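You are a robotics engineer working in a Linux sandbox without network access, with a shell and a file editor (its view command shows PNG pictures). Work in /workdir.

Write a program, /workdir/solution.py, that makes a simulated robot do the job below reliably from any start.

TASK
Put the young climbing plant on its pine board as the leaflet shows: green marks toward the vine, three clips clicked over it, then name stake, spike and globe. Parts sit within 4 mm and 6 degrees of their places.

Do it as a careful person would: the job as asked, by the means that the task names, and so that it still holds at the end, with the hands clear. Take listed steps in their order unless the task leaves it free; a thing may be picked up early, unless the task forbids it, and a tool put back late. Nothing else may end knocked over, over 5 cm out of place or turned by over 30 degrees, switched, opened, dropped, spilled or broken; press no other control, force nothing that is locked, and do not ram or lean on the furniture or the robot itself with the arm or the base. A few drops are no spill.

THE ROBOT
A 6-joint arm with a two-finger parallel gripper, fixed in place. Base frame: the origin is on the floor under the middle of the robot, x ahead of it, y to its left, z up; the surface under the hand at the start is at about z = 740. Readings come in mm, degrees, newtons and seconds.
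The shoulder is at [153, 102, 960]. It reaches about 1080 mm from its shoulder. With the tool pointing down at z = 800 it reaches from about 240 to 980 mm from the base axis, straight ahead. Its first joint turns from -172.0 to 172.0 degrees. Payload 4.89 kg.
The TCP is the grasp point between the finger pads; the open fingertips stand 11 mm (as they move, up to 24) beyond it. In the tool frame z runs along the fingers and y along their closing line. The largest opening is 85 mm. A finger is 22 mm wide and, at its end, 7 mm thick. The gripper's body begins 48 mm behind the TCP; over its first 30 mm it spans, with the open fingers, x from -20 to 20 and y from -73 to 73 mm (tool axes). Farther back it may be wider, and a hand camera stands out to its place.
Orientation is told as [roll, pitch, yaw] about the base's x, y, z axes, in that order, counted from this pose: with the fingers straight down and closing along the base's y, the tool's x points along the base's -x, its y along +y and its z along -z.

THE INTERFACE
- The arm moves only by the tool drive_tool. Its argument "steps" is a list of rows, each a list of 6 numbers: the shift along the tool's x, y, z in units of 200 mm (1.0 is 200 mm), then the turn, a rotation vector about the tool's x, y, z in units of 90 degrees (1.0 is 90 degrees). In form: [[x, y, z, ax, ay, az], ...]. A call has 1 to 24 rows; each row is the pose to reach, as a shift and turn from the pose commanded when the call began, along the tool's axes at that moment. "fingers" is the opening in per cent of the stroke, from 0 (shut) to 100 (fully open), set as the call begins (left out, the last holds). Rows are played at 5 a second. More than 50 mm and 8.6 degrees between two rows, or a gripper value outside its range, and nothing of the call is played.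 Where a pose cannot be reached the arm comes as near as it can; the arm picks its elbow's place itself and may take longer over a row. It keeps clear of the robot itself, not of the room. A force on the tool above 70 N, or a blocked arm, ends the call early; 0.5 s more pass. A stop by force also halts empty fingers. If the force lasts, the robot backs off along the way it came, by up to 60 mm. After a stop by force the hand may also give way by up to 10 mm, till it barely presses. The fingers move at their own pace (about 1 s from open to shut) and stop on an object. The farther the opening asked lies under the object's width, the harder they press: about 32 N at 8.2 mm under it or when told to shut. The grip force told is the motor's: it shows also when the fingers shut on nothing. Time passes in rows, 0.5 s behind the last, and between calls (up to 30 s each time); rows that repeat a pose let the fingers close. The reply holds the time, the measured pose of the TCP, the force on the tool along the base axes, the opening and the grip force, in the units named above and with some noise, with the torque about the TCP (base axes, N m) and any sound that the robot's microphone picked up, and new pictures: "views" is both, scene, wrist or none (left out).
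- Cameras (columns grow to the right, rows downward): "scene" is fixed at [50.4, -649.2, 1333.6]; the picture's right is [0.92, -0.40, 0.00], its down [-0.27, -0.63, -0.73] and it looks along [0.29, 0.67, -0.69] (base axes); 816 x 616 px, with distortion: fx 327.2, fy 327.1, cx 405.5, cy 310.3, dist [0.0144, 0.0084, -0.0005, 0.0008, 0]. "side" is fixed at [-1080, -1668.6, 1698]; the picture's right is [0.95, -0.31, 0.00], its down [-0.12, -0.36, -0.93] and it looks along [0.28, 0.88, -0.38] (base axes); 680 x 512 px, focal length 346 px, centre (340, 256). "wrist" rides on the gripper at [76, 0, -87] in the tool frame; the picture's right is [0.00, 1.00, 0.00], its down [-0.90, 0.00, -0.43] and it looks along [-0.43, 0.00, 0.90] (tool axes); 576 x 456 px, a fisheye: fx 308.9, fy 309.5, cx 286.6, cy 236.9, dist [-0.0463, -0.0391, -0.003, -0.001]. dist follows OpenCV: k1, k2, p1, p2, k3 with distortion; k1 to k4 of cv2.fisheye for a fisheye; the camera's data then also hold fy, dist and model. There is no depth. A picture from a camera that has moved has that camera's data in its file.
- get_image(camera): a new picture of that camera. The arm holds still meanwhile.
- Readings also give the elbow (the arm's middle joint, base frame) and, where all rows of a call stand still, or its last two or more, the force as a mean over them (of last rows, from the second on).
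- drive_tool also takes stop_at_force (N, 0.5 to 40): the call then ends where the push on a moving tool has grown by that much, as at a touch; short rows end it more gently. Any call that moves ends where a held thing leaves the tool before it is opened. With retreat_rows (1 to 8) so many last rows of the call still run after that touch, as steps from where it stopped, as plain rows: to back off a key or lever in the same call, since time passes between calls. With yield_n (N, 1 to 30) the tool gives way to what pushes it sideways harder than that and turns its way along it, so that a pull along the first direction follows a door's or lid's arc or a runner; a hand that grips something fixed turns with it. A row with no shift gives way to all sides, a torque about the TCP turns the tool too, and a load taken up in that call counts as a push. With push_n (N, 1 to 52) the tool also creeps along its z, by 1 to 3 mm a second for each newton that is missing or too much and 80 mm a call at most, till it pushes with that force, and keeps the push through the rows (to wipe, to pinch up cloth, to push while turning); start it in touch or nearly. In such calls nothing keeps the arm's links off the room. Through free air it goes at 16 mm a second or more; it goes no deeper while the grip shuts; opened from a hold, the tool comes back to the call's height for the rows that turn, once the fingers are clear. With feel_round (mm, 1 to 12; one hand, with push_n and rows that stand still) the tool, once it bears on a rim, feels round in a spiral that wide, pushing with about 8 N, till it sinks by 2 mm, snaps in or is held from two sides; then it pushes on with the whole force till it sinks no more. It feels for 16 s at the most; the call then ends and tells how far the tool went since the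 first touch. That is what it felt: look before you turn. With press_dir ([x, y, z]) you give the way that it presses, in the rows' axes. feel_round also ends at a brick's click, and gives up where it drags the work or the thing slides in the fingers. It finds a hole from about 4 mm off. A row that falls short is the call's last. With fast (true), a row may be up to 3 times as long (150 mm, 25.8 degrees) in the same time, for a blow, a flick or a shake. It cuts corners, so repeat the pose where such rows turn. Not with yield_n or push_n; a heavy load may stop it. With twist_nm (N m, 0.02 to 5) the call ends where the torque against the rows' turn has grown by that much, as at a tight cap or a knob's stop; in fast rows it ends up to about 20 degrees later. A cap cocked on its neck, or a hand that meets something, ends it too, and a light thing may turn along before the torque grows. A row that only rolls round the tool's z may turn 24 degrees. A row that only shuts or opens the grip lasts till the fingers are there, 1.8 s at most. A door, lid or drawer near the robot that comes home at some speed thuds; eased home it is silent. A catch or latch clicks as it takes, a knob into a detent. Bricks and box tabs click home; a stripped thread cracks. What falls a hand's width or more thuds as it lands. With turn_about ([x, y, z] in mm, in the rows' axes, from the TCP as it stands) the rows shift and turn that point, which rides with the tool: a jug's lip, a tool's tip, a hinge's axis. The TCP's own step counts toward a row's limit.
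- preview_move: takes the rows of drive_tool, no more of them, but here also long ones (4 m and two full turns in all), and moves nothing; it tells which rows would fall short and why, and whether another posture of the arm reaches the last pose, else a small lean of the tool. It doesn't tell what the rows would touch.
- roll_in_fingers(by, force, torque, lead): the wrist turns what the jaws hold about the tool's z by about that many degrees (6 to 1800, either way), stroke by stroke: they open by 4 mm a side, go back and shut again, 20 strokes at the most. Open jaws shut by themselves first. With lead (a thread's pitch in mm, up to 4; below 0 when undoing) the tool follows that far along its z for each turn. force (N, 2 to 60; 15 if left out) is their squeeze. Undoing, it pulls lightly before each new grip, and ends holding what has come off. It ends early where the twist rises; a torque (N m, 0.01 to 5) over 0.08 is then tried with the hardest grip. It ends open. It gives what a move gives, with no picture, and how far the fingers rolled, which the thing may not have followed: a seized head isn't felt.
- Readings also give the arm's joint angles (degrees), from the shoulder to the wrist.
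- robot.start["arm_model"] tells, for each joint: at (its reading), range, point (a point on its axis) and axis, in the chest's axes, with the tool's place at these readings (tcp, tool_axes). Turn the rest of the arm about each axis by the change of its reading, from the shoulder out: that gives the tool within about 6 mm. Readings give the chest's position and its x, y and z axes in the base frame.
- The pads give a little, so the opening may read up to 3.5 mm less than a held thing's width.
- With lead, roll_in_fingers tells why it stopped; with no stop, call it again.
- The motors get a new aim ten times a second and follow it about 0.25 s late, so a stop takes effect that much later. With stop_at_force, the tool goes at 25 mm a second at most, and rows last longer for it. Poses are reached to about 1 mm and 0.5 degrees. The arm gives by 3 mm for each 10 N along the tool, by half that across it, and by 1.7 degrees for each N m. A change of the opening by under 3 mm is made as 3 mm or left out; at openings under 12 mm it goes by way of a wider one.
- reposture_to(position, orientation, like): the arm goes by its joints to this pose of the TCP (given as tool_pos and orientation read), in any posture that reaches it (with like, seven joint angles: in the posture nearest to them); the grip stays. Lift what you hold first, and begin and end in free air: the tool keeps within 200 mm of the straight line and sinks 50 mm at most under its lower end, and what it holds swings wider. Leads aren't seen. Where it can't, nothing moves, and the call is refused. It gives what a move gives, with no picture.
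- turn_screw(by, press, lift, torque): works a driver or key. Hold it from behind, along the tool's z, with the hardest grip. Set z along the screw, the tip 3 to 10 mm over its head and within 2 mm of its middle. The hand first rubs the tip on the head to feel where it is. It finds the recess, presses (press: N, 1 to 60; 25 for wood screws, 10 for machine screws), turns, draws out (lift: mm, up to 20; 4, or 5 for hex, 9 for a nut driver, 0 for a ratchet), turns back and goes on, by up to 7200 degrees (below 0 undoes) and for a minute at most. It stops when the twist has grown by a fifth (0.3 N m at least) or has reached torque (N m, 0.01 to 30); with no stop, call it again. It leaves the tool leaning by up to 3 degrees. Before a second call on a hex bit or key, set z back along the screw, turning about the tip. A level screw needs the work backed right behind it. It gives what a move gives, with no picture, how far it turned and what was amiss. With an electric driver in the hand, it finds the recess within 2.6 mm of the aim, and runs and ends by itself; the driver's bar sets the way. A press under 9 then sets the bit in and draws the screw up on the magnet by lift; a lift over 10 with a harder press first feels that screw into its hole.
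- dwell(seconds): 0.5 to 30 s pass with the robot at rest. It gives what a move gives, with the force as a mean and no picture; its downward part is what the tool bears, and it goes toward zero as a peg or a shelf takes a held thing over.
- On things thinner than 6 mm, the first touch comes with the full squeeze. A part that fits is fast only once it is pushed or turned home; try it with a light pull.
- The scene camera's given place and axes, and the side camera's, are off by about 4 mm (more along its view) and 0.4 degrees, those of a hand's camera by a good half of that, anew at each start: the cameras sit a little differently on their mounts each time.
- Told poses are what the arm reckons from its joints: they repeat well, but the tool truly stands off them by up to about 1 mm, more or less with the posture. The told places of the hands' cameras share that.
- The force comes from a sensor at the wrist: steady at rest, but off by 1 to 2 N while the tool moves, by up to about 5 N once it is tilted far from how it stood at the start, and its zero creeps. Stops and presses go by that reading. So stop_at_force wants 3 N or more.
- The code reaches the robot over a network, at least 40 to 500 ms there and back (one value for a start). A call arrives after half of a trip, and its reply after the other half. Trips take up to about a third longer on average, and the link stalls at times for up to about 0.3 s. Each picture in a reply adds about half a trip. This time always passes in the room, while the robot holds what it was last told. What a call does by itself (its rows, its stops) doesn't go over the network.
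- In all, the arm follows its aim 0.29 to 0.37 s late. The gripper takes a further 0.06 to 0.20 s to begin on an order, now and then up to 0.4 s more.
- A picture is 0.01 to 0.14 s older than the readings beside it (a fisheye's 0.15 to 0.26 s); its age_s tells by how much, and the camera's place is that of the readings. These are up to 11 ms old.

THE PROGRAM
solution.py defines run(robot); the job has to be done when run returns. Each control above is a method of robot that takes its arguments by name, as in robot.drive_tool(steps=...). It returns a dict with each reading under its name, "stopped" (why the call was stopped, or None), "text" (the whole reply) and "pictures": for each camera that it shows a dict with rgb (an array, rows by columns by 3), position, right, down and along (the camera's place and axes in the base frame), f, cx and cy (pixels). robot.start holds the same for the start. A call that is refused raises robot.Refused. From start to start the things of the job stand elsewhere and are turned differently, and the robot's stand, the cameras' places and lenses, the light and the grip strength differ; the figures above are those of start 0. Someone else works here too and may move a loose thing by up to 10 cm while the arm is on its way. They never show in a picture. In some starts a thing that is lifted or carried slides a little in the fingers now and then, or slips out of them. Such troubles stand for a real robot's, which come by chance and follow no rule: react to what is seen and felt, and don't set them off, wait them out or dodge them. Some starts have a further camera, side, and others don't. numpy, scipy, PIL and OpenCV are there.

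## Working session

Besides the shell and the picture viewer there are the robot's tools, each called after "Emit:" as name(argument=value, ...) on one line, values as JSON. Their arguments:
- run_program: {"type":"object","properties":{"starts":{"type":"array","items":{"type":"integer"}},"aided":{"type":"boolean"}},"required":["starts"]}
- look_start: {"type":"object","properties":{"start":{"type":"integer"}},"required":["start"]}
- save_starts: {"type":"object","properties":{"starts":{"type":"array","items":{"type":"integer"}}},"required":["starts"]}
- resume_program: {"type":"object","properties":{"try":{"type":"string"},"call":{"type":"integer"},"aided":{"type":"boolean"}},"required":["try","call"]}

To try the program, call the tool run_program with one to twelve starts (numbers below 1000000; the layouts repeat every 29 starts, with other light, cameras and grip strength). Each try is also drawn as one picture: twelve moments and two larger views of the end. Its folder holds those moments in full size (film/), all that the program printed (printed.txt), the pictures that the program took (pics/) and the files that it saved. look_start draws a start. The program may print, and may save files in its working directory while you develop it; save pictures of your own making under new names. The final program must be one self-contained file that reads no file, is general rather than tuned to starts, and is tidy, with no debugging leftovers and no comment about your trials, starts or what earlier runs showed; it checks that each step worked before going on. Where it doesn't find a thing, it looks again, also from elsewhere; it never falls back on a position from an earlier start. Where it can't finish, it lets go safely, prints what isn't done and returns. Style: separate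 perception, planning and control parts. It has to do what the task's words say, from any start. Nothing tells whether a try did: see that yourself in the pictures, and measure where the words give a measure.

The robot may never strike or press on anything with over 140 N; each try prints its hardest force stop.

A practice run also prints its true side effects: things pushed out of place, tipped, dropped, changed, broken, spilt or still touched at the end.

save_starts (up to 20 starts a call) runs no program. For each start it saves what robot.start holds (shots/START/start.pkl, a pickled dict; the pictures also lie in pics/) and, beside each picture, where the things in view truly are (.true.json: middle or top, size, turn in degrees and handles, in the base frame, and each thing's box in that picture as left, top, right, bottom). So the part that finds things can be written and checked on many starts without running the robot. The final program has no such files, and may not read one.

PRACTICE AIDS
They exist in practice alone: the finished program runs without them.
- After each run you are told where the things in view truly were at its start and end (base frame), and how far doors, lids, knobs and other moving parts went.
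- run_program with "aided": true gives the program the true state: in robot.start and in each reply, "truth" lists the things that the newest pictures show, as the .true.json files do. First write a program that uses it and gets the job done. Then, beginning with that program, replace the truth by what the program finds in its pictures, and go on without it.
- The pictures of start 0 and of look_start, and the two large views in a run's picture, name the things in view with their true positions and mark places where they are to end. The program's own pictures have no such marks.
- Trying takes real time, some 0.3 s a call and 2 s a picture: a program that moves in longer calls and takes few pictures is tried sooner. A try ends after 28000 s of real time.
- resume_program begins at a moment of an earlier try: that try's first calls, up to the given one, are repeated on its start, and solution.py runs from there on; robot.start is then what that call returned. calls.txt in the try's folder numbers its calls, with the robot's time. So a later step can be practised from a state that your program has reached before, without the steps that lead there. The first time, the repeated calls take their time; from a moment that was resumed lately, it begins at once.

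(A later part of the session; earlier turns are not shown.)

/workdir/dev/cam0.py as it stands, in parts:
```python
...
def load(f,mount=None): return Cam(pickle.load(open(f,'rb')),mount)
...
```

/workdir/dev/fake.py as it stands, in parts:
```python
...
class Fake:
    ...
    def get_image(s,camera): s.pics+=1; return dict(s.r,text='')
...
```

View /workdir/runs/093_start183/film.png

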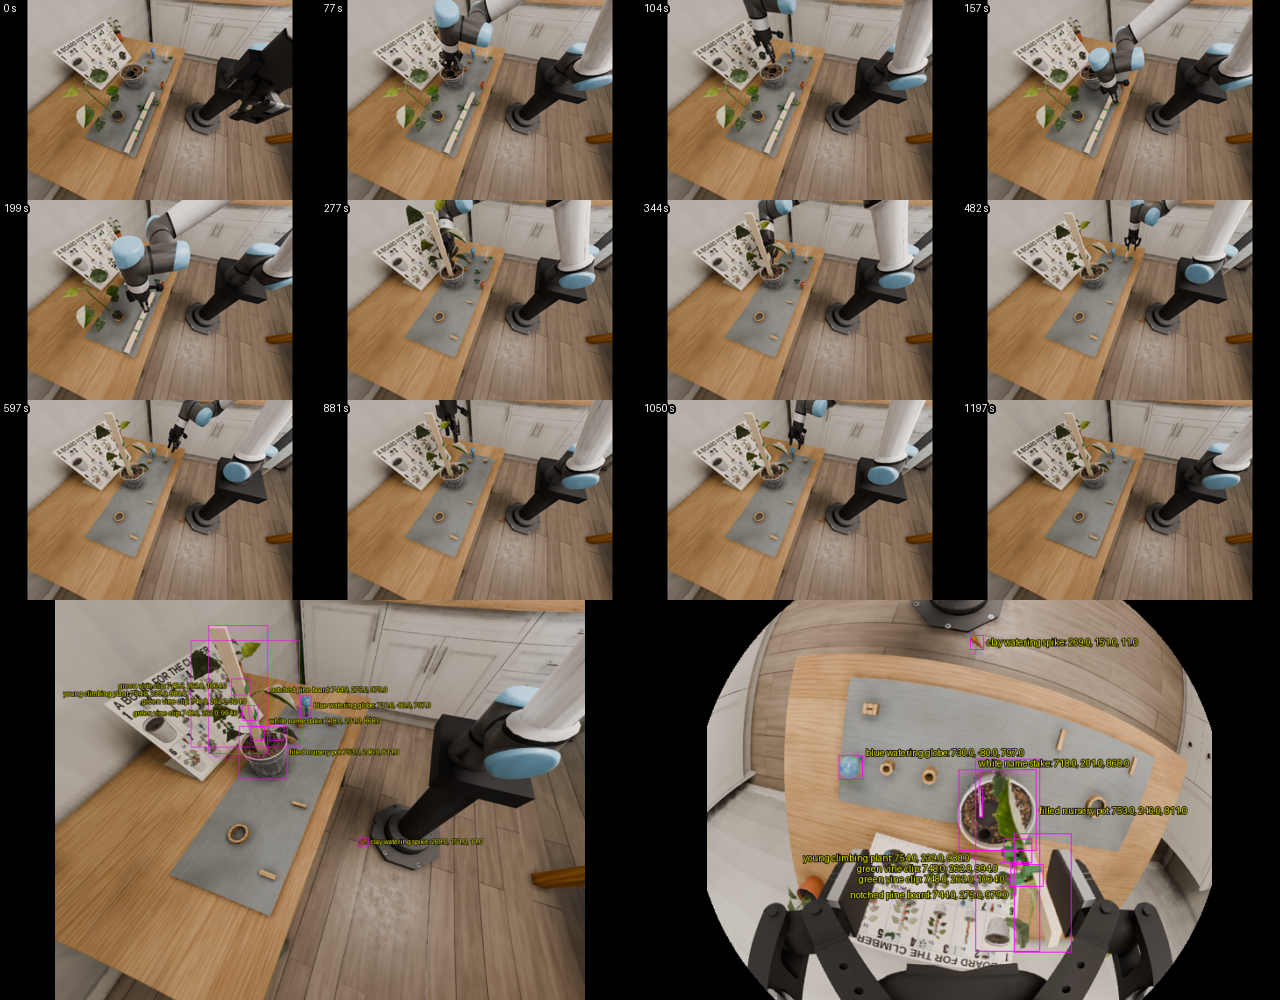

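```bash
cd /workdir && ls runs/093_start183/film; python3 - <<'E'
import json,glob
for f in sorted(glob.glob('shots/9/pics/*scene*.true.json')):
    d=json.load(open(f))
    print(f)
    for t in (d if isinstance(d,list) else d.get('things',d)):
        print({k:v for k,v in t.items() if k!='box'} if isinstance(t,dict) else (t,d[t]))
E
grep -n "spike" runs/093_start183/printed.txt | head -5; sed -n 30,150p runs/093_start183/printed.txt | grep -v "weigh\|sight_seat" | cut -c1-170
```

```text
00_0s.png
01_77s.png
02_104s.png
03_157s.png
04_199s.png
05_277s.png
06_344s.png
07_482s.png
08_597s.png
09_881s.png
10_1050s.png
11_1197s.png
shots/9/pics/000_scene.true.json
{'name': 'filled nursery pot', 'centre': [754.0, 244.0, 811.0], 'size': [154.0, 154.0, 125.0], 'yaw': 166.0, 'tilt': 0, 'foot_top_z': [749.0, 874.0]}
{'name': 'notched pine board', 'centre': [581.0, 494.0, 767.0], 'size': [30.0, 400.0, 12.0], 'yaw': 0.0, 'tilt': 0, 'foot_top_z': [761.0, 773.0]}
{'name': 'young climbing plant', 'centre': [729.0, 535.0, 918.0], 'size': [256.0, 68.0, 338.0], 'yaw': -90.0, 'tilt': 0, 'foot_top_z': [749.0, 1087.0]}
{'name': 'white name stake', 'centre': [603.0, -66.0, 797.0], 'size': [46.0, 2.0, 88.0], 'yaw': -90.0, 'tilt': 3, 'foot_top_z': [753.0, 841.0]}
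{'name': 'clay watering spike', 'centre': [537.0, 235.0, 788.0], 'size': [30.0, 29.0, 78.0], 'yaw': 13.0, 'tilt': 0, 'foot_top_z': [749.0, 827.0]}
{'name': 'blue watering globe', 'centre': [730.0, -80.0, 797.0], 'size': [48.0, 48.0, 96.0], 'yaw': 98.0, 'tilt': 0, 'foot_top_z': [749.0, 845.0]}
{'name': 'green vine clip', 'centre': [624.0, 425.0, 756.0], 'size': [33.0, 14.0, 42.0], 'yaw': -48.0, 'tilt': 90, 'foot_top_z': [749.0, 763.0]}
{'name': 'green vine clip', 'centre': [534.0, 362.0, 756.0], 'size': [33.0, 14.0, 42.0], 'yaw': 156.0, 'tilt': 90, 'foot_top_z': [749.0, 763.0]}
{'name': 'green vine clip', 'centre': [579.0, -136.0, 756.0], 'size': [33.0, 14.0, 42.0], 'yaw': -165.0, 'tilt': 90, 'foot_top_z': [749.0, 763.0]}
{'name': 'staking kit board', 'centre': [693.0, 284.0, 761.0], 'size': [840.0, 320.0, 43.0], 'yaw': -90.0, 'tilt': 0, 'foot_top_z': [740.0, 783.0]}
10:[13 40s] find spike ok 1.0/45 e[-0.2 -0.5 -0.2] y0.0 t0/0 find_bench
170:[227 498s] track spike ok 0.57/30 e[260.   94.5 777. ] y0.0 t0/79 follow<put_down
173:[234 508s] track spike ok 0.53/43 e[262.8  95.  775.1] y0.0 t14/79 follow<look_at
177:[237 515s] track spike NO 0.24/55 e[262.8  95.  775.1] y0.0 t14/79 follow<pick
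178:[237 515s] find spike NO 0.7/37  follow<pick
[48 144s]  move line<put_down<set_aside F [ 0.   0.  -0.3] w 40.3 g 36.0 p [639.0, 83.6, 775.8] 
[49 146s]  move grip<release<put_down F [ 0.   0.  -0.1] w 54.1 g 0.1 p [639.0, 83.6, 775.8] 
[52 154s] track clip 2 ok 0.98/127 e[-0.5 -0.7 -0.3] y0.1 t90/90 look_closely<locate
[52 154s] PICK clip 2 s29 tilt 0 room 11
[53 156s]  move grip<travel<pick F [ 0.1 -0.7 -0.2] w 60.1 g 0.1 p [540.3, 365.6, 838.8] 
[55 158s] track clip 2 ok 0.94/193 e[-0.2 -0.3 -1.5] y0.1 t90/90 pick<pick
[59 165s]  move line<pick<pick F [-0.2  0.4  0.1] w 60.1 g 0.1 p [538.7, 359.3, 773.7] 
[60 167s]  move grip<pick<pick F [ 0.1 -0.1  0.8] w 48.1 g 36.0 p [538.7, 359.4, 774.0] 
[69 185s]  move line<put_down<set_aside F [ 0.1  0.3 -0.2] w 48.1 g 35.9 p [594.6, 178.0, 775.1] 
[70 187s]  move grip<release<put_down F [0.3 0.3 0.1] w 62.9 g 0.0 p [594.6, 178.0, 775.1] 
[71 189s] ===== board cpu 72
[73 196s] track board ok 0.95/210 e[-0.3 -1.3 -0.8] y0.5 t0/0 look_closely<locate
[73 196s] PICK board 1 tilt 0 room 45
[74 199s]  move grip<travel<pick F [ 0.  -0.2 -0.9] w 50.4 g 0.1 p [554.4, 468.9, 914.4] 
[75 202s]  move travel<pick<pick F [-0.4 -3.7 -1.6] w 50.4 g 0.1 p [584.3, 472.3, 830.6] 
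[76 202s] track board ok 0.97/141 e[-0.2 -1.5 -0.6] y0.5 t0/0 pick<pick
[80 208s]  move line<pick<pick F [-1.4 -3.5 -1.7] w 50.4 g 0.0 p [582.1, 472.6, 776.0] 
[81 210s]  move grip<pick<pick F [-1.2 -3.1 -1.4] w 30.7 g 36.6 p [582.2, 472.7, 776.2] 
[84 218s]  move travel<seat F [-2.8  3.5 -0.5] w 30.4 g 35.9 p [748.2, 262.9, 1084.5] 
[93 228s]  move line<insert<seat F [-2.2  3.  -0.3] w 30.4 g 35.6 p [747.5, 263.5, 1029.3] 
[94 233s]  move line<insert<seat F [-2.4  2.8  1.1] w 30.4 g 35.7 p [746.9, 264.0, 958.2] stopped in row 20: the force on the tool changed by as much as was ask
[95 235s]  move grip<release<insert F [-2.3  2.8  0.8] w 50.4 g 0.0 p [746.9, 264.0, 958.2] 
[97 237s] track pot ok 0.9/261 e[-1.1  0.5  0.2] y-0.2 t0/0 sits<seat
[97 237s] track board ok 0.85/121 e[-0.6 -0.1 -0.9] y-0.4 t90/90 sits<seat
[97 237s] SITS board True [0.9 0.3]
[97 237s] ===== plant cpu 76
[99 244s] track plant ok 0.84/124 e[ 0.4 -0.9 -0.1] y1.0 t0/0 look_closely<locate
[99 244s] PICK plant 0 tilt 0 room 34
[100 247s]  move grip<travel<pick F [-0.2  1.5  0.3] w 24.4 g 0.0 p [664.2, 482.7, 931.7] 
[102 250s] track plant ok 0.82/102 e[-0.3 -1.2  0.4] y0.5 t0/0 pick<pick
[106 256s]  move line<pick<pick F [-1.1  1.1 -0.2] w 23.9 g 0.0 p [729.3, 534.1, 829.4] 
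[107 259s]  move grip<pick<pick F [-1.   0.8 -0.2] w 6.0 g 34.2 p [729.2, 534.1, 829.5] 
[120 287s]  move line<insert<seat F [-2.4  3.2 -0.1] w 6.0 g 34.7 p [755.4, 236.6, 905.4] 
[121 289s]  move line<insert<seat F [-2.5  2.8  1. ] w 6.0 g 35.3 p [754.8, 237.3, 891.3] stopped in row 6: the force on the tool changed by as much as was aske
[122 291s]  move grip<release<insert F [-1.9  3.1  1.1] w 20.0 g 0.0 p [754.8, 237.3, 891.3] 
[124 293s] track pot ok 0.91/189 e[-1.3  0.9  0.6] y-0.2 t0/0 sits<seat
[124 293s] track plant ok 0.59/159 e[-0.2  1.4 -0.1] y-0.7 t0/0 sits<seat
[124 293s] SITS plant True [1.7 0.7]
[124 293s] ===== clip 1 cpu 86
[125 299s]  move travel<look_at<look_closely F [-0.1  0.2  0.2] w 84.8 g 0.0 p [639.4, 83.8, 840.7] 
[126 299s] track clip 1 ok 0.96/139 e[-0.5 -0.3  0.1] y0.4 t90/90 look_closely<locate
[126 299s] PICK clip 1 0 tilt 0 room 21
[127 302s]  move grip<travel<pick F [ 0.   0.2 -0.3] w 25.5 g 0.1 p [639.4, 83.9, 840.6] 
[129 306s] track clip 1 ok 0.96/148 e[-0.4 -0.3 -0.3] y0.4 t90/90 pick<pick
[133 312s]  move line<pick<pick F [-1.4  1.6 -0.3] w 25.5 g 0.1 p [600.3, 77.6, 775.6] 
[134 315s]  move grip<pick<pick F [-0.8  1.4 -0.4] w 12.0 g 35.8 p [600.2, 77.8, 775.7] 
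[146 332s]  move line<insert<seat F [-2.4  2.5  0.3] w 12.0 g 36.3 p [777.0, 215.4, 943.5] 
[147 334s]  move line<insert<seat F [-2.4  2.1 -0.4] w 12.0 g 35.7 p [773.9, 223.9, 943.6] 
[148 335s]  move line<insert<seat F [-1.6  2.5 -0.5] w 12.0 g 36.7 p [770.1, 222.4, 943.6] 
[149 337s]  move line<insert<seat F [-2.4  3.   0.2] w 12.0 g 35.6 p [764.7, 221.3, 943.5] 
[150 338s]  move line<insert<seat F [-2.   3.3  0.2] w 12.0 g 36.1 p [759.3, 220.4, 944.0] 
[151 339s]  move line<insert<seat F [-2.3  3.1 -0.2] w 12.0 g 36.5 p [760.3, 223.9, 943.9] 
[152 341s]  move line<insert<seat F [-2.9  3.2 -0.4] w 12.0 g 35.4 p [758.0, 230.7, 943.7] 
[153 342s]  move line<insert<seat F [-2.1 -0.4 -0.2] w 12.0 g 36.1 p [756.8, 233.9, 943.9] 
[155 344s]  move grip<release<insert F [-2.7  2.6  0.3] w 25.5 g 0.1 p [756.4, 234.9, 943.8] 
[157 346s] track pot ok 0.91/187 e[-1.1  1.3  0.3] y0.5 t0/0 sits<seat
[157 346s] track board ok 0.79/65 e[-1.4  4.  -0.3] y0.5 t89/90 sits<seat
[157 346s] track clip 1 ok 0.89/80 e[-1.4  4.6 -1.6] y-0.9 t89/90 sits<seat
[157 346s] SITS clip 1 True [1.5 1.7]
[158 357s]  move travel<click<fit_clip F [-1.8  0.2 -1.3] w 62.9 g 0.1 p [752.2, 326.2, 1222.7] 
[160 361s] track clip 1 ok 0.75/93 e[ 0.9  1.2 -1.1] y5.5 t88/90 click<fit_clip
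[164 368s]  move line<squeeze<click F [-1.7  0.3 -1.7] w 62.9 g 0.0 p [741.4, 268.0, 928.9] 
[165 370s]  move grip<squeeze<click F [-1.7  0.8 -0.3] w 52.0 g 8.0 p [741.2, 268.2, 929.3] 
[166 376s]  move grip<squeeze<click F [-2.1  1.4  2.8] w 50.7 g 16.0 p [740.8, 268.4, 929.8]  heard: snap
[167 379s]  move grip<squeeze<click F [-0.7  0.  -1. ] w 62.9 g 0.1 p [740.0, 268.3, 929.8] 
[168 382s] ===== clip 2 cpu 96
[170 388s] track clip 2 ok 0.99/162 e[-0.9 -1.3 -0.1] y0.2 t90/90 look_closely<locate
[170 388s] PICK clip 2 0 tilt 0 room 20
[171 391s]  move grip<travel<pick F [-0.8  0.9 -0.3] w 26.0 g 0.0 p [577.6, 159.0, 872.4] 
[173 394s] track clip 2 ok 0.97/139 e[-0.7 -1.1 -0.6] y0.2 t90/90 pick<pick
[177 400s]  move line<pick<pick F [-1.3  3.   0.5] w 26.0 g 0.1 p [577.2, 151.9, 774.6] 
[178 402s]  move grip<pick<pick F [-1.4  3.2  0.7] w 12.0 g 35.5 p [577.2, 151.9, 774.6] 
[190 419s]  move line<insert<seat F [-2.3  2.4  0.4] w 12.0 g 35.8 p [774.9, 217.3, 1012.0] 
[191 420s]  move line<insert<seat F [-1.8  2.1  0.5] w 12.0 g 35.6 p [772.5, 226.2, 1012.1] 
[192 422s]  move line<insert<seat F [-2.1  2.5  0.2] w 12.0 g 35.9 p [768.8, 225.1, 1011.8] 
[193 423s]  move line<insert<seat F [-1.9  3.4  0.3] w 12.0 g 36.0 p [763.2, 223.7, 1012.2] 
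[194 425s]  move line<insert<seat F [-1.9  2.8  0.3] w 12.0 g 36.1 p [758.8, 223.1, 1012.5] 
[195 426s]  move line<insert<seat F [-2.1  3.   0.5] w 12.0 g 36.2 p [758.6, 227.1, 1012.2] 
[196 427s]  move line<insert<seat F [-1.8  2.7  0.4] w 12.0 g 36.0 p [756.5, 232.5, 1012.2] 
[197 429s]  move line<insert<seat F [-0.9  0.2  1.3] w 12.0 g 35.4 p [755.0, 237.4, 1013.0] 
[199 431s]  move grip<release<insert F [-2.   2.9  0.5] w 25.5 g 0.0 p [754.7, 238.4, 1012.0] 
[201 433s] track pot ok 0.86/211 e[-1.5  1.5 -0.2] y0.5 t0/0 sits<seat
[201 433s] track board ok 0.78/90 e[-1.4  1.2 -1. ] y0.5 t89/89 sits<seat
[201 433s] track clip 2 ok 0.88/61 e[-1.1  1.  -1. ] y-0.5 t89/89 sits<seat
[201 433s] SITS clip 2 True [2.  1.5]
```

```bash
cd /workdir && ls runs/093_start183/pics | grep png | tr '\n' ' ' | cut -c1-1500; cat v/mont.py; cat dev/mklog.py | head -80
```

```text
000_scene.png 000_side.png 000_wrist.png 004_wrist.png 007_wrist.png 010_wrist.png 012_wrist.png 014_wrist.png 017_wrist.png 020_wrist.png 022_wrist.png 026_wrist.png 038_wrist.png 040_wrist.png 043_wrist.png 047_wrist.png 055_wrist.png 057_wrist.png 067_wrist.png 071_wrist.png 079_wrist.png 083_wrist.png 092_wrist.png 096_wrist.png 104_wrist.png 106_wrist.png 111_wrist.png 120_wrist.png 122_wrist.png 126_wrist.png 134_wrist.png 137_wrist.png 142_wrist.png 151_wrist.png 153_wrist.png 156_wrist.png 164_wrist.png 166_wrist.png 171_wrist.png 183_wrist.png 187_wrist.png 190_wrist.png 202_wrist.png 205_wrist.png 212_wrist.png 215_wrist.png 219_wrist.png 231_wrist.png 235_wrist.png 238_wrist.png 250_wrist.png 254_wrist.png 261_wrist.png 263_wrist.png 271_wrist.png 274_wrist.png 281_wrist.png 283_wrist.png 288_wrist.png 300_wrist.png 303_wrist.png 307_wrist.png 317_wrist.png 320_wrist.png 324_wrist.png 331_wrist.png 333_wrist.png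 341_wrist.png 350_wrist.png 352_wrist.png 354_wrist.png 356_wrist.png 358_wrist.png 361_wrist.png 363_wrist.png 365_wrist.png 367_wrist.png 369_wrist.png 372_wrist.png 375_wrist.png 377_wrist.png 379_wrist.png 381_wrist.png 383_wrist.png 386_wrist.png 388_wrist.png 390_wrist.png 392_wrist.png 394_wrist.png 396_wrist.png 398_wrist.png 401_wrist.png 403_wrist.png 405_wrist.png 407_wrist.png 409_wrist.png 411_wrist.png 413_wrist.png 415_wrist.png 417_wrist.png 419_wrist.png 422_wrist.png 424_wrist.png 426_wrist.png 428_wrist.png 430_wrist.png 432_wrist.png 434
import sys,glob,cv2,numpy as np
run=sys.argv[1]; want=[int(a) for a in sys.argv[2:]]
calls=[l.split() for l in open(f'/workdir/runs/{run}/calls.txt')]
imgs=[int(c[0]) for c in calls if c[3]=='get_image']
pics=sorted(p for p in glob.glob(f'/workdir/runs/{run}/pics/*.png') if not p.split('/')[-1].startswith('000'))
M=dict(zip(imgs,pics))
if not want: print([(c[0],c[1]) for c in calls if c[3]=='get_image']); sys.exit()
T=[]
for k in want:
    im=cv2.resize(cv2.imread(M[k]),(576,456)); cv2.putText(im,str(k),(5,22),0,.8,(0,255,255),2); T.append(im)
while len(T)%3: T.append(T[0]*0)
cv2.imwrite('/workdir/v/a.png',np.vstack([np.hstack(T[i:i+3]) for i in range(0,len(T),3)]))
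# mklog.py [run folder, step] [-x experiment]: solution.py with logging, optionally set to resume at a step
import sys,pickle,base64,glob
A=sys.argv[1:]; extra=''
if '-x' in A: i=A.index('-x'); extra=open(f'/workdir/dev/{A[i+1]}.py').read()+'\n'+'\n'.join(A[i+2:])+'\n'; A=A[:i]
s=''.join(open(f).read() for f in sorted(glob.glob('/workdir/src/*.py')))
open('/workdir/dev/full.py','w').write(s)
s+=open('/workdir/dev/log.py').read()
if A:
    m=pickle.load(open(f'/workdir/runs/{A[0]}/meta.pkl','rb')); k=A[1]
    st=m[int(k)]['state'] if k.isdigit() else m['step '+k]; print('resume at call',st['calls'])
    s+=f'STATE={base64.b64encode(pickle.dumps(st))!r}\n'
open('/workdir/solution.py','w').write(s+extra)
```

```bash
cd /workdir && cat src/40_arm.py; cat src/60_control.py
```

```text
# ======================================================================================
# Planning: the arm's kinematics and the hand's shape
# ======================================================================================

class Kinematics:
    """Closed-form kinematics of the arm in its elbow-up posture."""

    UPPER, FORE, SIDE, WRIST, TOOL = 425.0, 392.1, 134.0, 100.0, 242.1
    LOW = np.array([-160.0, -80.0, 9.0, -55.0, 10.0, -170.0])
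    HIGH = np.array([160.0, 100.0, 159.0, 268.0, 162.0, 170.0])
    RADII = np.array([85.0, 65.0, 50.0, 46.0, 46.0, 45.0])

    def __init__(self, start):
        self.hub = np.array(start["chest position"], float) + start["arm_model"]["point"][0]

    def joints(self, pose, give=0.0):
        """The joint angles for a pose of the TCP; None where it is out of reach with the limits widened by `give`."""
        along = pose.R[:, 2]
        wrist = pose.p - self.TOOL * along - self.hub
        if flat(wrist) < self.SIDE + 40 - give:
            return None
        q1 = bearing(wrist) - math.degrees(math.asin(self.SIDE / flat(wrist)))
        out, left = heading(q1), heading(q1 + 90)
        q5 = math.degrees(math.acos(np.clip(along @ left, -1, 1)))
        pitch = math.atan2(-(along @ out), -along[2])
        r = wrist @ out - self.WRIST * math.cos(pitch)
        h = wrist[2] + self.WRIST * math.sin(pitch)
        cosine = (r * r + h * h - self.UPPER ** 2 - self.FORE ** 2) / (2 * self.UPPER * self.FORE)
        if abs(cosine) > 1 + give / 1000:
            return None
        cosine = min(cosine, 1.0)
        q3 = math.acos(cosine)
        q2 = math.atan2(r, h) - math.atan2(self.FORE * math.sin(q3), self.UPPER + self.FORE * cosine)
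        pivot = out * math.cos(pitch) - Z * math.sin(pitch)
        q6 = math.atan2(pose.R[:, 1] @ pivot, -(pose.R[:, 0] @ pivot))
        q = np.array([q1, math.degrees(q2), math.degrees(q3), math.degrees(q2 + q3 - pitch), q5, math.degrees(q6)])
        return q if np.all(q >= self.LOW - give) and np.all(q <= self.HIGH + give) else None

    def _chain(self, q):
        out, left = heading(q[0]), heading(q[0] + 90)
        q2, q3, q4, q5 = np.radians(q[1:5])
        elbow = self.hub + self.UPPER * (out * math.sin(q2) + Z * math.cos(q2))
        fore = elbow + self.FORE * (out * math.sin(q2 + q3) + Z * math.cos(q2 + q3))
        pitch = q2 + q3 - q4
        pivot = out * math.cos(pitch) - Z * math.sin(pitch)
        along = -math.sin(q5) * (out * math.sin(pitch) + Z * math.cos(pitch)) + math.cos(q5) * left
        return left, elbow, fore, pivot, along, fore + self.SIDE * left + self.WRIST * pivot

    def pose(self, q):
        _, _, _, pivot, along, wrist = self._chain(q)
        side = pivot[[1, 2, 0]] * along[[2, 0, 1]] - pivot[[2, 0, 1]] * along[[1, 2, 0]]
        return Pose(wrist + self.TOOL * along, np.array([-pivot, side, along]).T @ rot_z(q[5]))

    def links(self, q):
        """Capsules round the links: base, upper arm, forearm and the three of the wrist."""
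        left, elbow, fore, pivot, along, wrist = self._chain(q)
        knuckle = fore + self.SIDE * left
        return Capsules([(self.hub - 260 * Z, self.hub + 20 * Z), (self.hub + 138 * left, elbow + 138 * left),
                         (elbow + 7 * left, fore + 7 * left), (fore - 15 * left, knuckle),
                         (knuckle - 25 * pivot, wrist), (wrist - 25 * along, wrist + 75 * along)], self.RADII)


class Capsules:
    """Line segments, each with a radius."""

    def __init__(self, ends, radii):
        self.ends, self.radii = np.array(ends), radii
        self.starts, self.runs = self.ends[:, 0], self.ends[:, 1] - self.ends[:, 0]
        self.squares = np.sum(self.runs ** 2, axis=1)

    def gaps(self, points):
        """How far each point lies outside each capsule."""
        along = points @ self.runs.T - np.sum(self.starts * self.runs, axis=1)
        share = np.minimum(np.maximum(along / self.squares, 0), 1)
        direct = np.sum(points ** 2, axis=1)[:, None] - 2 * points @ self.starts.T + np.sum(self.starts ** 2, axis=1)
        return np.sqrt(np.abs(direct - share * (2 * along - share * self.squares))) - self.radii


class Prism:
    """A convex outline in a plane of the tool frame, drawn out to both sides of that plane."""

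    def __init__(self, outline, across, half):
        outline = cv2.convexHull(np.array(outline, np.float32))[:, 0].astype(float)
        plane = [axis for axis in range(3) if axis != across]
        edges = np.roll(outline, -1, axis=0) - outline
        normals = unit(np.column_stack([edges[:, 1], -edges[:, 0]]))
        self.normals = np.zeros((len(outline), 3))
        self.normals[:, plane] = normals
        self.offsets = np.sum(normals * outline, axis=1)
        self.across, self.half = across, half
        self.corners = np.zeros((2, len(outline), 3))
        self.corners[:, :, plane] = outline
        self.corners[:, :, across] = [[-half], [half]]
        self.corners = self.corners.reshape(-1, 3)


def round_bar(a, b, radius):
    """The outline of a flat link with round ends."""
    turn = np.radians(np.arange(0, 360, 45) + 22.5)
    ring = 1.04 * radius * np.column_stack([np.cos(turn), np.sin(turn)])
    return np.vstack([ring + a, ring + b])


class Hand:
    """The gripper and its camera as convex pieces in the tool frame, for one opening."""

    _known = {}

    def __init__(self, opening):
        half = opening / 2
        swing = math.asin((half - 5.7) / 57.5)
        self.tip = self.tip_at(opening)
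        knuckle = np.array([half + 7.5, self.tip - 44.5])
        outer = knuckle + (18.0, -6.5)
        drive = math.radians(39.8 - 7.4) - swing
        crank = np.array([30.6 + 31.8 * math.cos(drive), -83.5 + 31.8 * math.sin(drive)])
        pad = [(half, self.tip), (half + 8, self.tip), (half + 14, self.tip - 7),
               (half + 14, self.tip - 38), (half, self.tip - 38)]
        pad_back = [(half + 8, self.tip - 16), (half + 14, self.tip - 16)]
        finger = [(np.vstack([round_bar(knuckle, outer, 6.5), pad_back]), 13.5),
                  (round_bar(knuckle, (13.2, -77.5), 6.5), 19.5),
                  (round_bar(outer, crank, 7.0), 13.5),
                  (round_bar(crank, (30.6, -83.5), 7.0), 9.0)]
        self.pads = [Prism(np.array(pad) * (side, 1), 0, 11.0) for side in (-1, 1)]
        self.rest = [Prism(outline * (side, 1), 0, width) for outline, width in finger for side in (-1, 1)]
        self.rest += [Prism([(-20, -50), (20, -50), (43, -78), (43, -100), (-43, -100), (-43, -78)], 0, 20.0),
                      Prism([(-20, -72), (20, -72), (38, -100), (38, -150), (-38, -150), (-38, -100)], 1, 27.0),
                      Prism([(-20, -72), (20, -72), (38, -100), (38, -150), (-38, -150), (-38, -100)], 0, 27.0),
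                      Prism([(-57, -79), (-28, -79), (-28, -126), (-57, -126)], 1, 20.0),
                      Prism([(64, -95), (89, -81), (100, -104), (75, -118)], 1, 16.0),
                      Prism([(36, -117), (72, -101), (76, -111), (36, -128)], 1, 7.0)]
        self.camera = self.rest[-2]
        pieces = self.pads + self.rest
        self.normals = np.vstack([piece.normals for piece in pieces])
        self.offsets = np.concatenate([piece.offsets for piece in pieces])
        self.first = np.cumsum([0] + [len(piece.offsets) for piece in pieces[:-1]])
        self.across, self.halves = [piece.across for piece in pieces], np.array([piece.half for piece in pieces])
        self.pad_corners = np.vstack([piece.corners for piece in self.pads])
        self.corners = np.vstack([piece.corners for piece in pieces])
        self.tips = skin([piece.corners for piece in self.pads], 5.0)
        self.in_view = [piece.corners for piece in self.pads + self.rest[:-2]]

    def shape(self):
        return Shape(coloured("hand", self.in_view))

    @staticmethod
    def tip_at(opening):
        """How far the fingertips stand beyond the TCP."""
        return -33.2 + math.sqrt(57.5 ** 2 - (opening / 2 - 5.7) ** 2)

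    @classmethod
    def at(cls, opening):
        key = int(round(np.clip(opening, 0, 85)))
        if key not in cls._known:
            cls._known[key] = cls(key)
        return cls._known[key]

    def distance(self, points):
        """How far points lie outside the hand, never overrated."""
        beside = np.maximum.reduceat(self.normals @ points.T - self.offsets[:, None], self.first)
        above = np.abs(points.T[self.across]) - self.halves[:, None]
        return np.where((beside > 0) & (above > 0), np.sqrt(beside ** 2 + above ** 2), np.maximum(beside, above)).min(axis=0)


# ======================================================================================
# Control: moving the arm and the fingers
# ======================================================================================

class Trouble(Exception):
    """A step did not work out."""


class Dropped(Trouble):
    """What the fingers held has left them."""


class Moved(Trouble):
    """The pot is no longer where it was."""


class Arm:
    """Drives the robot by poses in the base frame and keeps its latest readings."""

    def __init__(self, robot):
        self.robot = robot
        self.reply = robot.start
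        self.aim = self.pose
        self.trail = []
        self.sounds = []
        self.empty_under = None

    @property
    def pose(self):
        turn = Rotation.from_euler("xyz", self.reply["orientation"], degrees=True).as_matrix()
        return Pose(self.reply["tool_pos"], turn @ TOOL_DOWN)

    @property
    def opening(self):
        return float(self.reply["grip_width"])

    def _note(self, reply):
        self.reply = {**self.reply, **reply}
        self.sounds += [line[6:].strip() for line in reply["text"].splitlines() if line.startswith("heard:")]

    def has_heard(self, word, since):
        return any(word in sound for sound in self.sounds[since:])

    def _check_grip(self):
        if self.empty_under is not None and self.opening < self.empty_under:
            self.empty_under = None
            raise Dropped("it slipped out of the fingers")

    def picture(self, camera="wrist"):
        self._note(self.robot.get_image(camera=camera))
        self._check_grip()
        return self.reply["pictures"][camera]

    def play(self, poses, step=49.0, **options):
        """Plays poses as rows of at most `step`. False where the call was stopped or fell short."""
        poses = [row for a, b in zip([self.aim] + poses, poses) for row in a.steps_to(b, step)]
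        for first in range(0, len(poses), 24):
            part = [self.aim] + poses[first:first + 24]
            rows = [np.r_[self.aim.local(pose.p) / 200, vec_of(self.aim.R.T @ pose.R) / 90].tolist() for pose in part[1:]]
            try:
                self._note(self.robot.drive_tool(steps=rows, **options))
            except self.robot.Refused as refusal:
                raise Trouble(f"a move was refused: {refusal}") from refusal
            gaps = np.array([self.pose.gap_to(pose) for pose in part])
            arrived = not self.reply["stopped"] and np.all(gaps[-1] < (8, 4))
            self.aim = part[-1] if arrived else self.pose
            self.trail += part[:np.argmin(gaps @ (1, 3))]
            self._check_grip()
            if not arrived:
                return False
        return True

    def line(self, goal, step=20.0, **options):
        """A straight move in rows of at most `step`."""
        return self.play([goal, goal], step, **options)

    def settle(self, goal, step=15.0):
        """A straight move through free air that ends with the readings on the goal."""
        for _ in range(3):
            if not self.line(goal, step):
                raise Trouble("the arm was held up")
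            self.aim = self.pose
            shift, turn = self.aim.gap_to(goal)
            if shift < 0.35 and turn < 0.2:
                break

    def retrace(self, is_clear):
        """Goes back the way it came, leaving out its loops, up to the first pose that is clear."""
        way, trail = [self.aim], self.trail[-300:]
        while trail and len(way) < 40 and not is_clear(way[-1]):
            earliest = next((k for k, pose in enumerate(trail) if max(pose.gap_to(way[-1])) < 0.6), len(trail))
            trail = trail[:max(earliest, 1)]
            way.append(trail.pop())
        self.play(way[1:], 12)
        self.trail = trail

    def grip(self, opening):
        self.play([self.aim] * 4, fingers=float(np.clip(opening / 0.85, 0, 100)))
        return self.opening

    def watch_grip(self, asked, narrowest):
        """From now on, fingers that close under the load's narrowest width, or as far as was asked of them, have lost it."""
        self.empty_under = max(min(self.opening - 3, narrowest), asked + 0.8)

    def release(self, opening):
        self.empty_under = None
        self.grip(opening)
```

```bash
cd /workdir && cp solution.py /tmp/log093.py && cat > solution.py <<'E'
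def run(robot):
    r = robot.get_image(camera="scene")
    print(robot.start.get("joint angles"), robot.start.get("tool_pos"))
    print([t for t in r["truth"] if "spike" in t["name"]])
E
python3 v/mont.py 093_start183 170 173 179 204 215 225
```

```text
Traceback (most recent call last):
  File "/workdir/v/mont.py", line 10, in <module>
    im=cv2.resize(cv2.imread(M[k]),(576,456)); cv2.putText(im,str(k),(5,22),0,.8,(0,255,255),2); T.append(im)
                             ~^^^
KeyError: 179
```

Emit:
resume_program(try="093_start183", call=202, aided=true)

```text
start 183: the program ran to its end; ended at 442 s after 1 calls; force stops 0; side effects: none; picture: runs/094_start183/film.png
truly, at the start (base frame, mm): filled nursery pot middle [754.0, 244.0, 811.0], turned 166.0 degrees; notched pine board middle [581.0, 494.0, 767.0], turned 0.0 degrees; young climbing plant middle [729.0, 535.0, 918.0], turned -90.0 degrees; white name stake middle [603.0, -66.0, 797.0], turned -90.0 degrees; clay watering spike middle [537.0, 235.0, 788.0], turned 13.0 degrees; blue watering globe middle [730.0, -80.0, 797.0], turned 98.0 degrees; green vine clip middle [624.0, 425.0, 756.0], turned -48.0 degrees; green vine clip middle [534.0, 362.0, 756.0], turned 156.0 degrees; green vine clip middle [579.0, -136.0, 756.0], turned -165.0 degrees
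truly, at the end (base frame, mm): filled nursery pot middle [753.0, 246.0, 811.0], turned 17.0 degrees; notched pine board middle [744.0, 278.0, 979.0], turned 17.0 degrees; young climbing plant middle [754.0, 238.0, 980.0], turned 17.0 degrees; white name stake middle [602.0, -66.0, 797.0], turned -90.0 degrees; clay watering spike middle [537.0, 235.0, 788.0], turned 13.0 degrees; blue watering globe middle [730.0, -80.0, 797.0], turned 98.0 degrees; green vine clip middle [748.0, 264.0, 924.0], turned 17.0 degrees; green vine clip middle [748.0, 264.0, 994.0], turned 17.0 degrees; green vine clip middle [579.0, -136.0, 756.0], turned -165.0 degrees
[25.2, 29.1, 0.0, 91.5, 196.6, 75.8, -24.4] [698.5, 513.3, 1171.8]
[{'name': 'clay watering spike', 'centre': [537.0, 235.0, 788.0], 'size': [30.0, 29.0, 78.0], 'yaw': 13.0, 'tilt': 0, 'foot_top_z': [749.0, 827.0]}]
```

Emit:
resume_program(try="093_start183", call=203, aided=true)

```text
start 183: the program ran to its end; ended at 446 s after 1 calls; force stops 0; side effects: none; picture: runs/095_start183/film.png
truly, at the start (base frame, mm): filled nursery pot middle [754.0, 244.0, 811.0], turned 166.0 degrees; notched pine board middle [581.0, 494.0, 767.0], turned 0.0 degrees; young climbing plant middle [729.0, 535.0, 918.0], turned -90.0 degrees; white name stake middle [603.0, -66.0, 797.0], turned -90.0 degrees; clay watering spike middle [537.0, 235.0, 788.0], turned 13.0 degrees; blue watering globe middle [730.0, -80.0, 797.0], turned 98.0 degrees; green vine clip middle [624.0, 425.0, 756.0], turned -48.0 degrees; green vine clip middle [534.0, 362.0, 756.0], turned 156.0 degrees; green vine clip middle [579.0, -136.0, 756.0], turned -165.0 degrees
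truly, at the end (base frame, mm): filled nursery pot middle [753.0, 246.0, 811.0], turned 17.0 degrees; notched pine board middle [744.0, 278.0, 979.0], turned 17.0 degrees; young climbing plant middle [754.0, 238.0, 980.0], turned 17.0 degrees; white name stake middle [602.0, -66.0, 797.0], turned -90.0 degrees; clay watering spike middle [537.0, 235.0, 788.0], turned 13.0 degrees; blue watering globe middle [730.0, -80.0, 797.0], turned 98.0 degrees; green vine clip middle [748.0, 264.0, 924.0], turned 17.0 degrees; green vine clip middle [748.0, 264.0, 994.0], turned 17.0 degrees; green vine clip middle [579.0, -136.0, 756.0], turned -165.0 degrees; staking kit board middle [693.0, 284.0, 761.0], turned -90.0 degrees; staking leaflet middle [1044.0, 177.0, 873.0], turned -95.0 degrees
[23.7, 48.1, 0.0, 107.3, 247.0, 121.9, 20.3] [681.9, 280.0, 993.0]
[{'name': 'clay watering spike', 'centre': [537.0, 235.0, 788.0], 'size': [30.0, 29.0, 78.0], 'yaw': 13.0, 'tilt': 0, 'foot_top_z': [749.0, 827.0]}]
```

Emit:
resume_program(try="093_start183", call=208, aided=true)

```text
start 183: the program ran to its end; ended at 453 s after 1 calls; force stops 0; side effects: none; picture: runs/096_start183/film.png
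truly, at the start (base frame, mm): filled nursery pot middle [754.0, 244.0, 811.0], turned 166.0 degrees; notched pine board middle [581.0, 494.0, 767.0], turned 0.0 degrees; young climbing plant middle [729.0, 535.0, 918.0], turned -90.0 degrees; white name stake middle [603.0, -66.0, 797.0], turned -90.0 degrees; clay watering spike middle [537.0, 235.0, 788.0], turned 13.0 degrees; blue watering globe middle [730.0, -80.0, 797.0], turned 98.0 degrees; green vine clip middle [624.0, 425.0, 756.0], turned -48.0 degrees; green vine clip middle [534.0, 362.0, 756.0], turned 156.0 degrees; green vine clip middle [579.0, -136.0, 756.0], turned -165.0 degrees
truly, at the end (base frame, mm): filled nursery pot middle [753.0, 246.0, 811.0], turned 17.0 degrees; notched pine board middle [744.0, 278.0, 979.0], turned 17.0 degrees; young climbing plant middle [754.0, 238.0, 980.0], turned 17.0 degrees; white name stake middle [602.0, -66.0, 797.0], turned -90.0 degrees; clay watering spike middle [537.0, 235.0, 788.0], turned 13.0 degrees; blue watering globe middle [730.0, -80.0, 797.0], turned 98.0 degrees; green vine clip middle [748.0, 264.0, 924.0], turned 17.0 degrees; green vine clip middle [748.0, 264.0, 994.0], turned 17.0 degrees; green vine clip middle [579.0, -136.0, 756.0], turned -165.0 degrees; staking kit board middle [693.0, 284.0, 761.0], turned -90.0 degrees; staking leaflet middle [1044.0, 177.0, 873.0], turned -95.0 degrees
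[20.5, 50.4, 0.0, 99.8, 241.4, 119.7, 20.4] [739.1, 269.2, 995.2]
[{'name': 'clay watering spike', 'centre': [537.0, 235.0, 788.0], 'size': [30.0, 29.0, 78.0], 'yaw': 13.0, 'tilt': 0, 'foot_top_z': [749.0, 827.0]}]
```

Emit:
resume_program(try="093_start183", call=211, aided=true)

```text
start 183: the program ran to its end; ended at 458 s after 1 calls; force stops 0; side effects: none; picture: runs/097_start183/film.png
truly, at the start (base frame, mm): filled nursery pot middle [754.0, 244.0, 811.0], turned 166.0 degrees; notched pine board middle [581.0, 494.0, 767.0], turned 0.0 degrees; young climbing plant middle [729.0, 535.0, 918.0], turned -90.0 degrees; white name stake middle [603.0, -66.0, 797.0], turned -90.0 degrees; clay watering spike middle [537.0, 235.0, 788.0], turned 13.0 degrees; blue watering globe middle [730.0, -80.0, 797.0], turned 98.0 degrees; green vine clip middle [624.0, 425.0, 756.0], turned -48.0 degrees; green vine clip middle [534.0, 362.0, 756.0], turned 156.0 degrees; green vine clip middle [579.0, -136.0, 756.0], turned -165.0 degrees
truly, at the end (base frame, mm): filled nursery pot middle [753.0, 246.0, 811.0], turned 17.0 degrees; notched pine board middle [745.0, 275.0, 979.0], turned 17.0 degrees; young climbing plant middle [754.0, 238.0, 980.0], turned 17.0 degrees; white name stake middle [602.0, -66.0, 797.0], turned -90.0 degrees; clay watering spike middle [537.0, 235.0, 788.0], turned 13.0 degrees; blue watering globe middle [730.0, -80.0, 797.0], turned 98.0 degrees; green vine clip middle [749.0, 262.0, 924.0], turned 17.0 degrees; green vine clip middle [749.0, 262.0, 994.0], turned 17.0 degrees; green vine clip middle [579.0, -136.0, 756.0], turned -165.0 degrees; staking kit board middle [693.0, 284.0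, 761.0], turned -90.0 degrees; staking leaflet middle [1044.0, 177.0, 873.0], turned -95.0 degrees
[20.5, 50.3, 0.0, 99.9, 241.4, 119.6, 20.6] [739.2, 268.7, 995.8]
[{'name': 'clay watering spike', 'centre': [537.0, 235.0, 788.0], 'size': [30.0, 29.0, 78.0], 'yaw': 13.0, 'tilt': 0, 'foot_top_z': [749.0, 827.0]}]
```

Emit:
resume_program(try="093_start183", call=212, aided=true)

```text
start 183: the program ran to its end; ended at 460 s after 1 calls; force stops 0; side effects: cl spike on the floor; picture: runs/098_start183/film.png
truly, at the start (base frame, mm): filled nursery pot middle [754.0, 244.0, 811.0], turned 166.0 degrees; notched pine board middle [581.0, 494.0, 767.0], turned 0.0 degrees; young climbing plant middle [729.0, 535.0, 918.0], turned -90.0 degrees; white name stake middle [603.0, -66.0, 797.0], turned -90.0 degrees; clay watering spike middle [537.0, 235.0, 788.0], turned 13.0 degrees; blue watering globe middle [730.0, -80.0, 797.0], turned 98.0 degrees; green vine clip middle [624.0, 425.0, 756.0], turned -48.0 degrees; green vine clip middle [534.0, 362.0, 756.0], turned 156.0 degrees; green vine clip middle [579.0, -136.0, 756.0], turned -165.0 degrees
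truly, at the end (base frame, mm): filled nursery pot middle [753.0, 246.0, 811.0], turned 17.0 degrees; notched pine board middle [745.0, 275.0, 979.0], turned 17.0 degrees; young climbing plant middle [754.0, 239.0, 980.0], turned 17.0 degrees; white name stake middle [602.0, -66.0, 797.0], turned -90.0 degrees; clay watering spike middle [310.0, 181.0, 89.0], turned -113.0 degrees; blue watering globe middle [730.0, -80.0, 797.0], turned 98.0 degrees; green vine clip middle [749.0, 262.0, 924.0], turned 17.0 degrees; green vine clip middle [749.0, 262.0, 994.0], turned 17.0 degrees; green vine clip middle [579.0, -136.0, 756.0], turned -165.0 degrees; staking kit board middle [693.0, 284.0, 761.0], turned -90.0 degrees; staking leaflet middle [1044.0, 177.0, 873.0], turned -95.0 degrees
[24.0, 48.0, 0.0, 107.1, 246.3, 122.5, 20.5] [682.5, 280.8, 993.4]
[{'name': 'clay watering spike', 'centre': [332.0, 189.0, 89.0], 'size': [30.0, 29.0, 78.0], 'yaw': -34.0, 'tilt': 102, 'foot_top_z': [60.0, 117.0]}]
```

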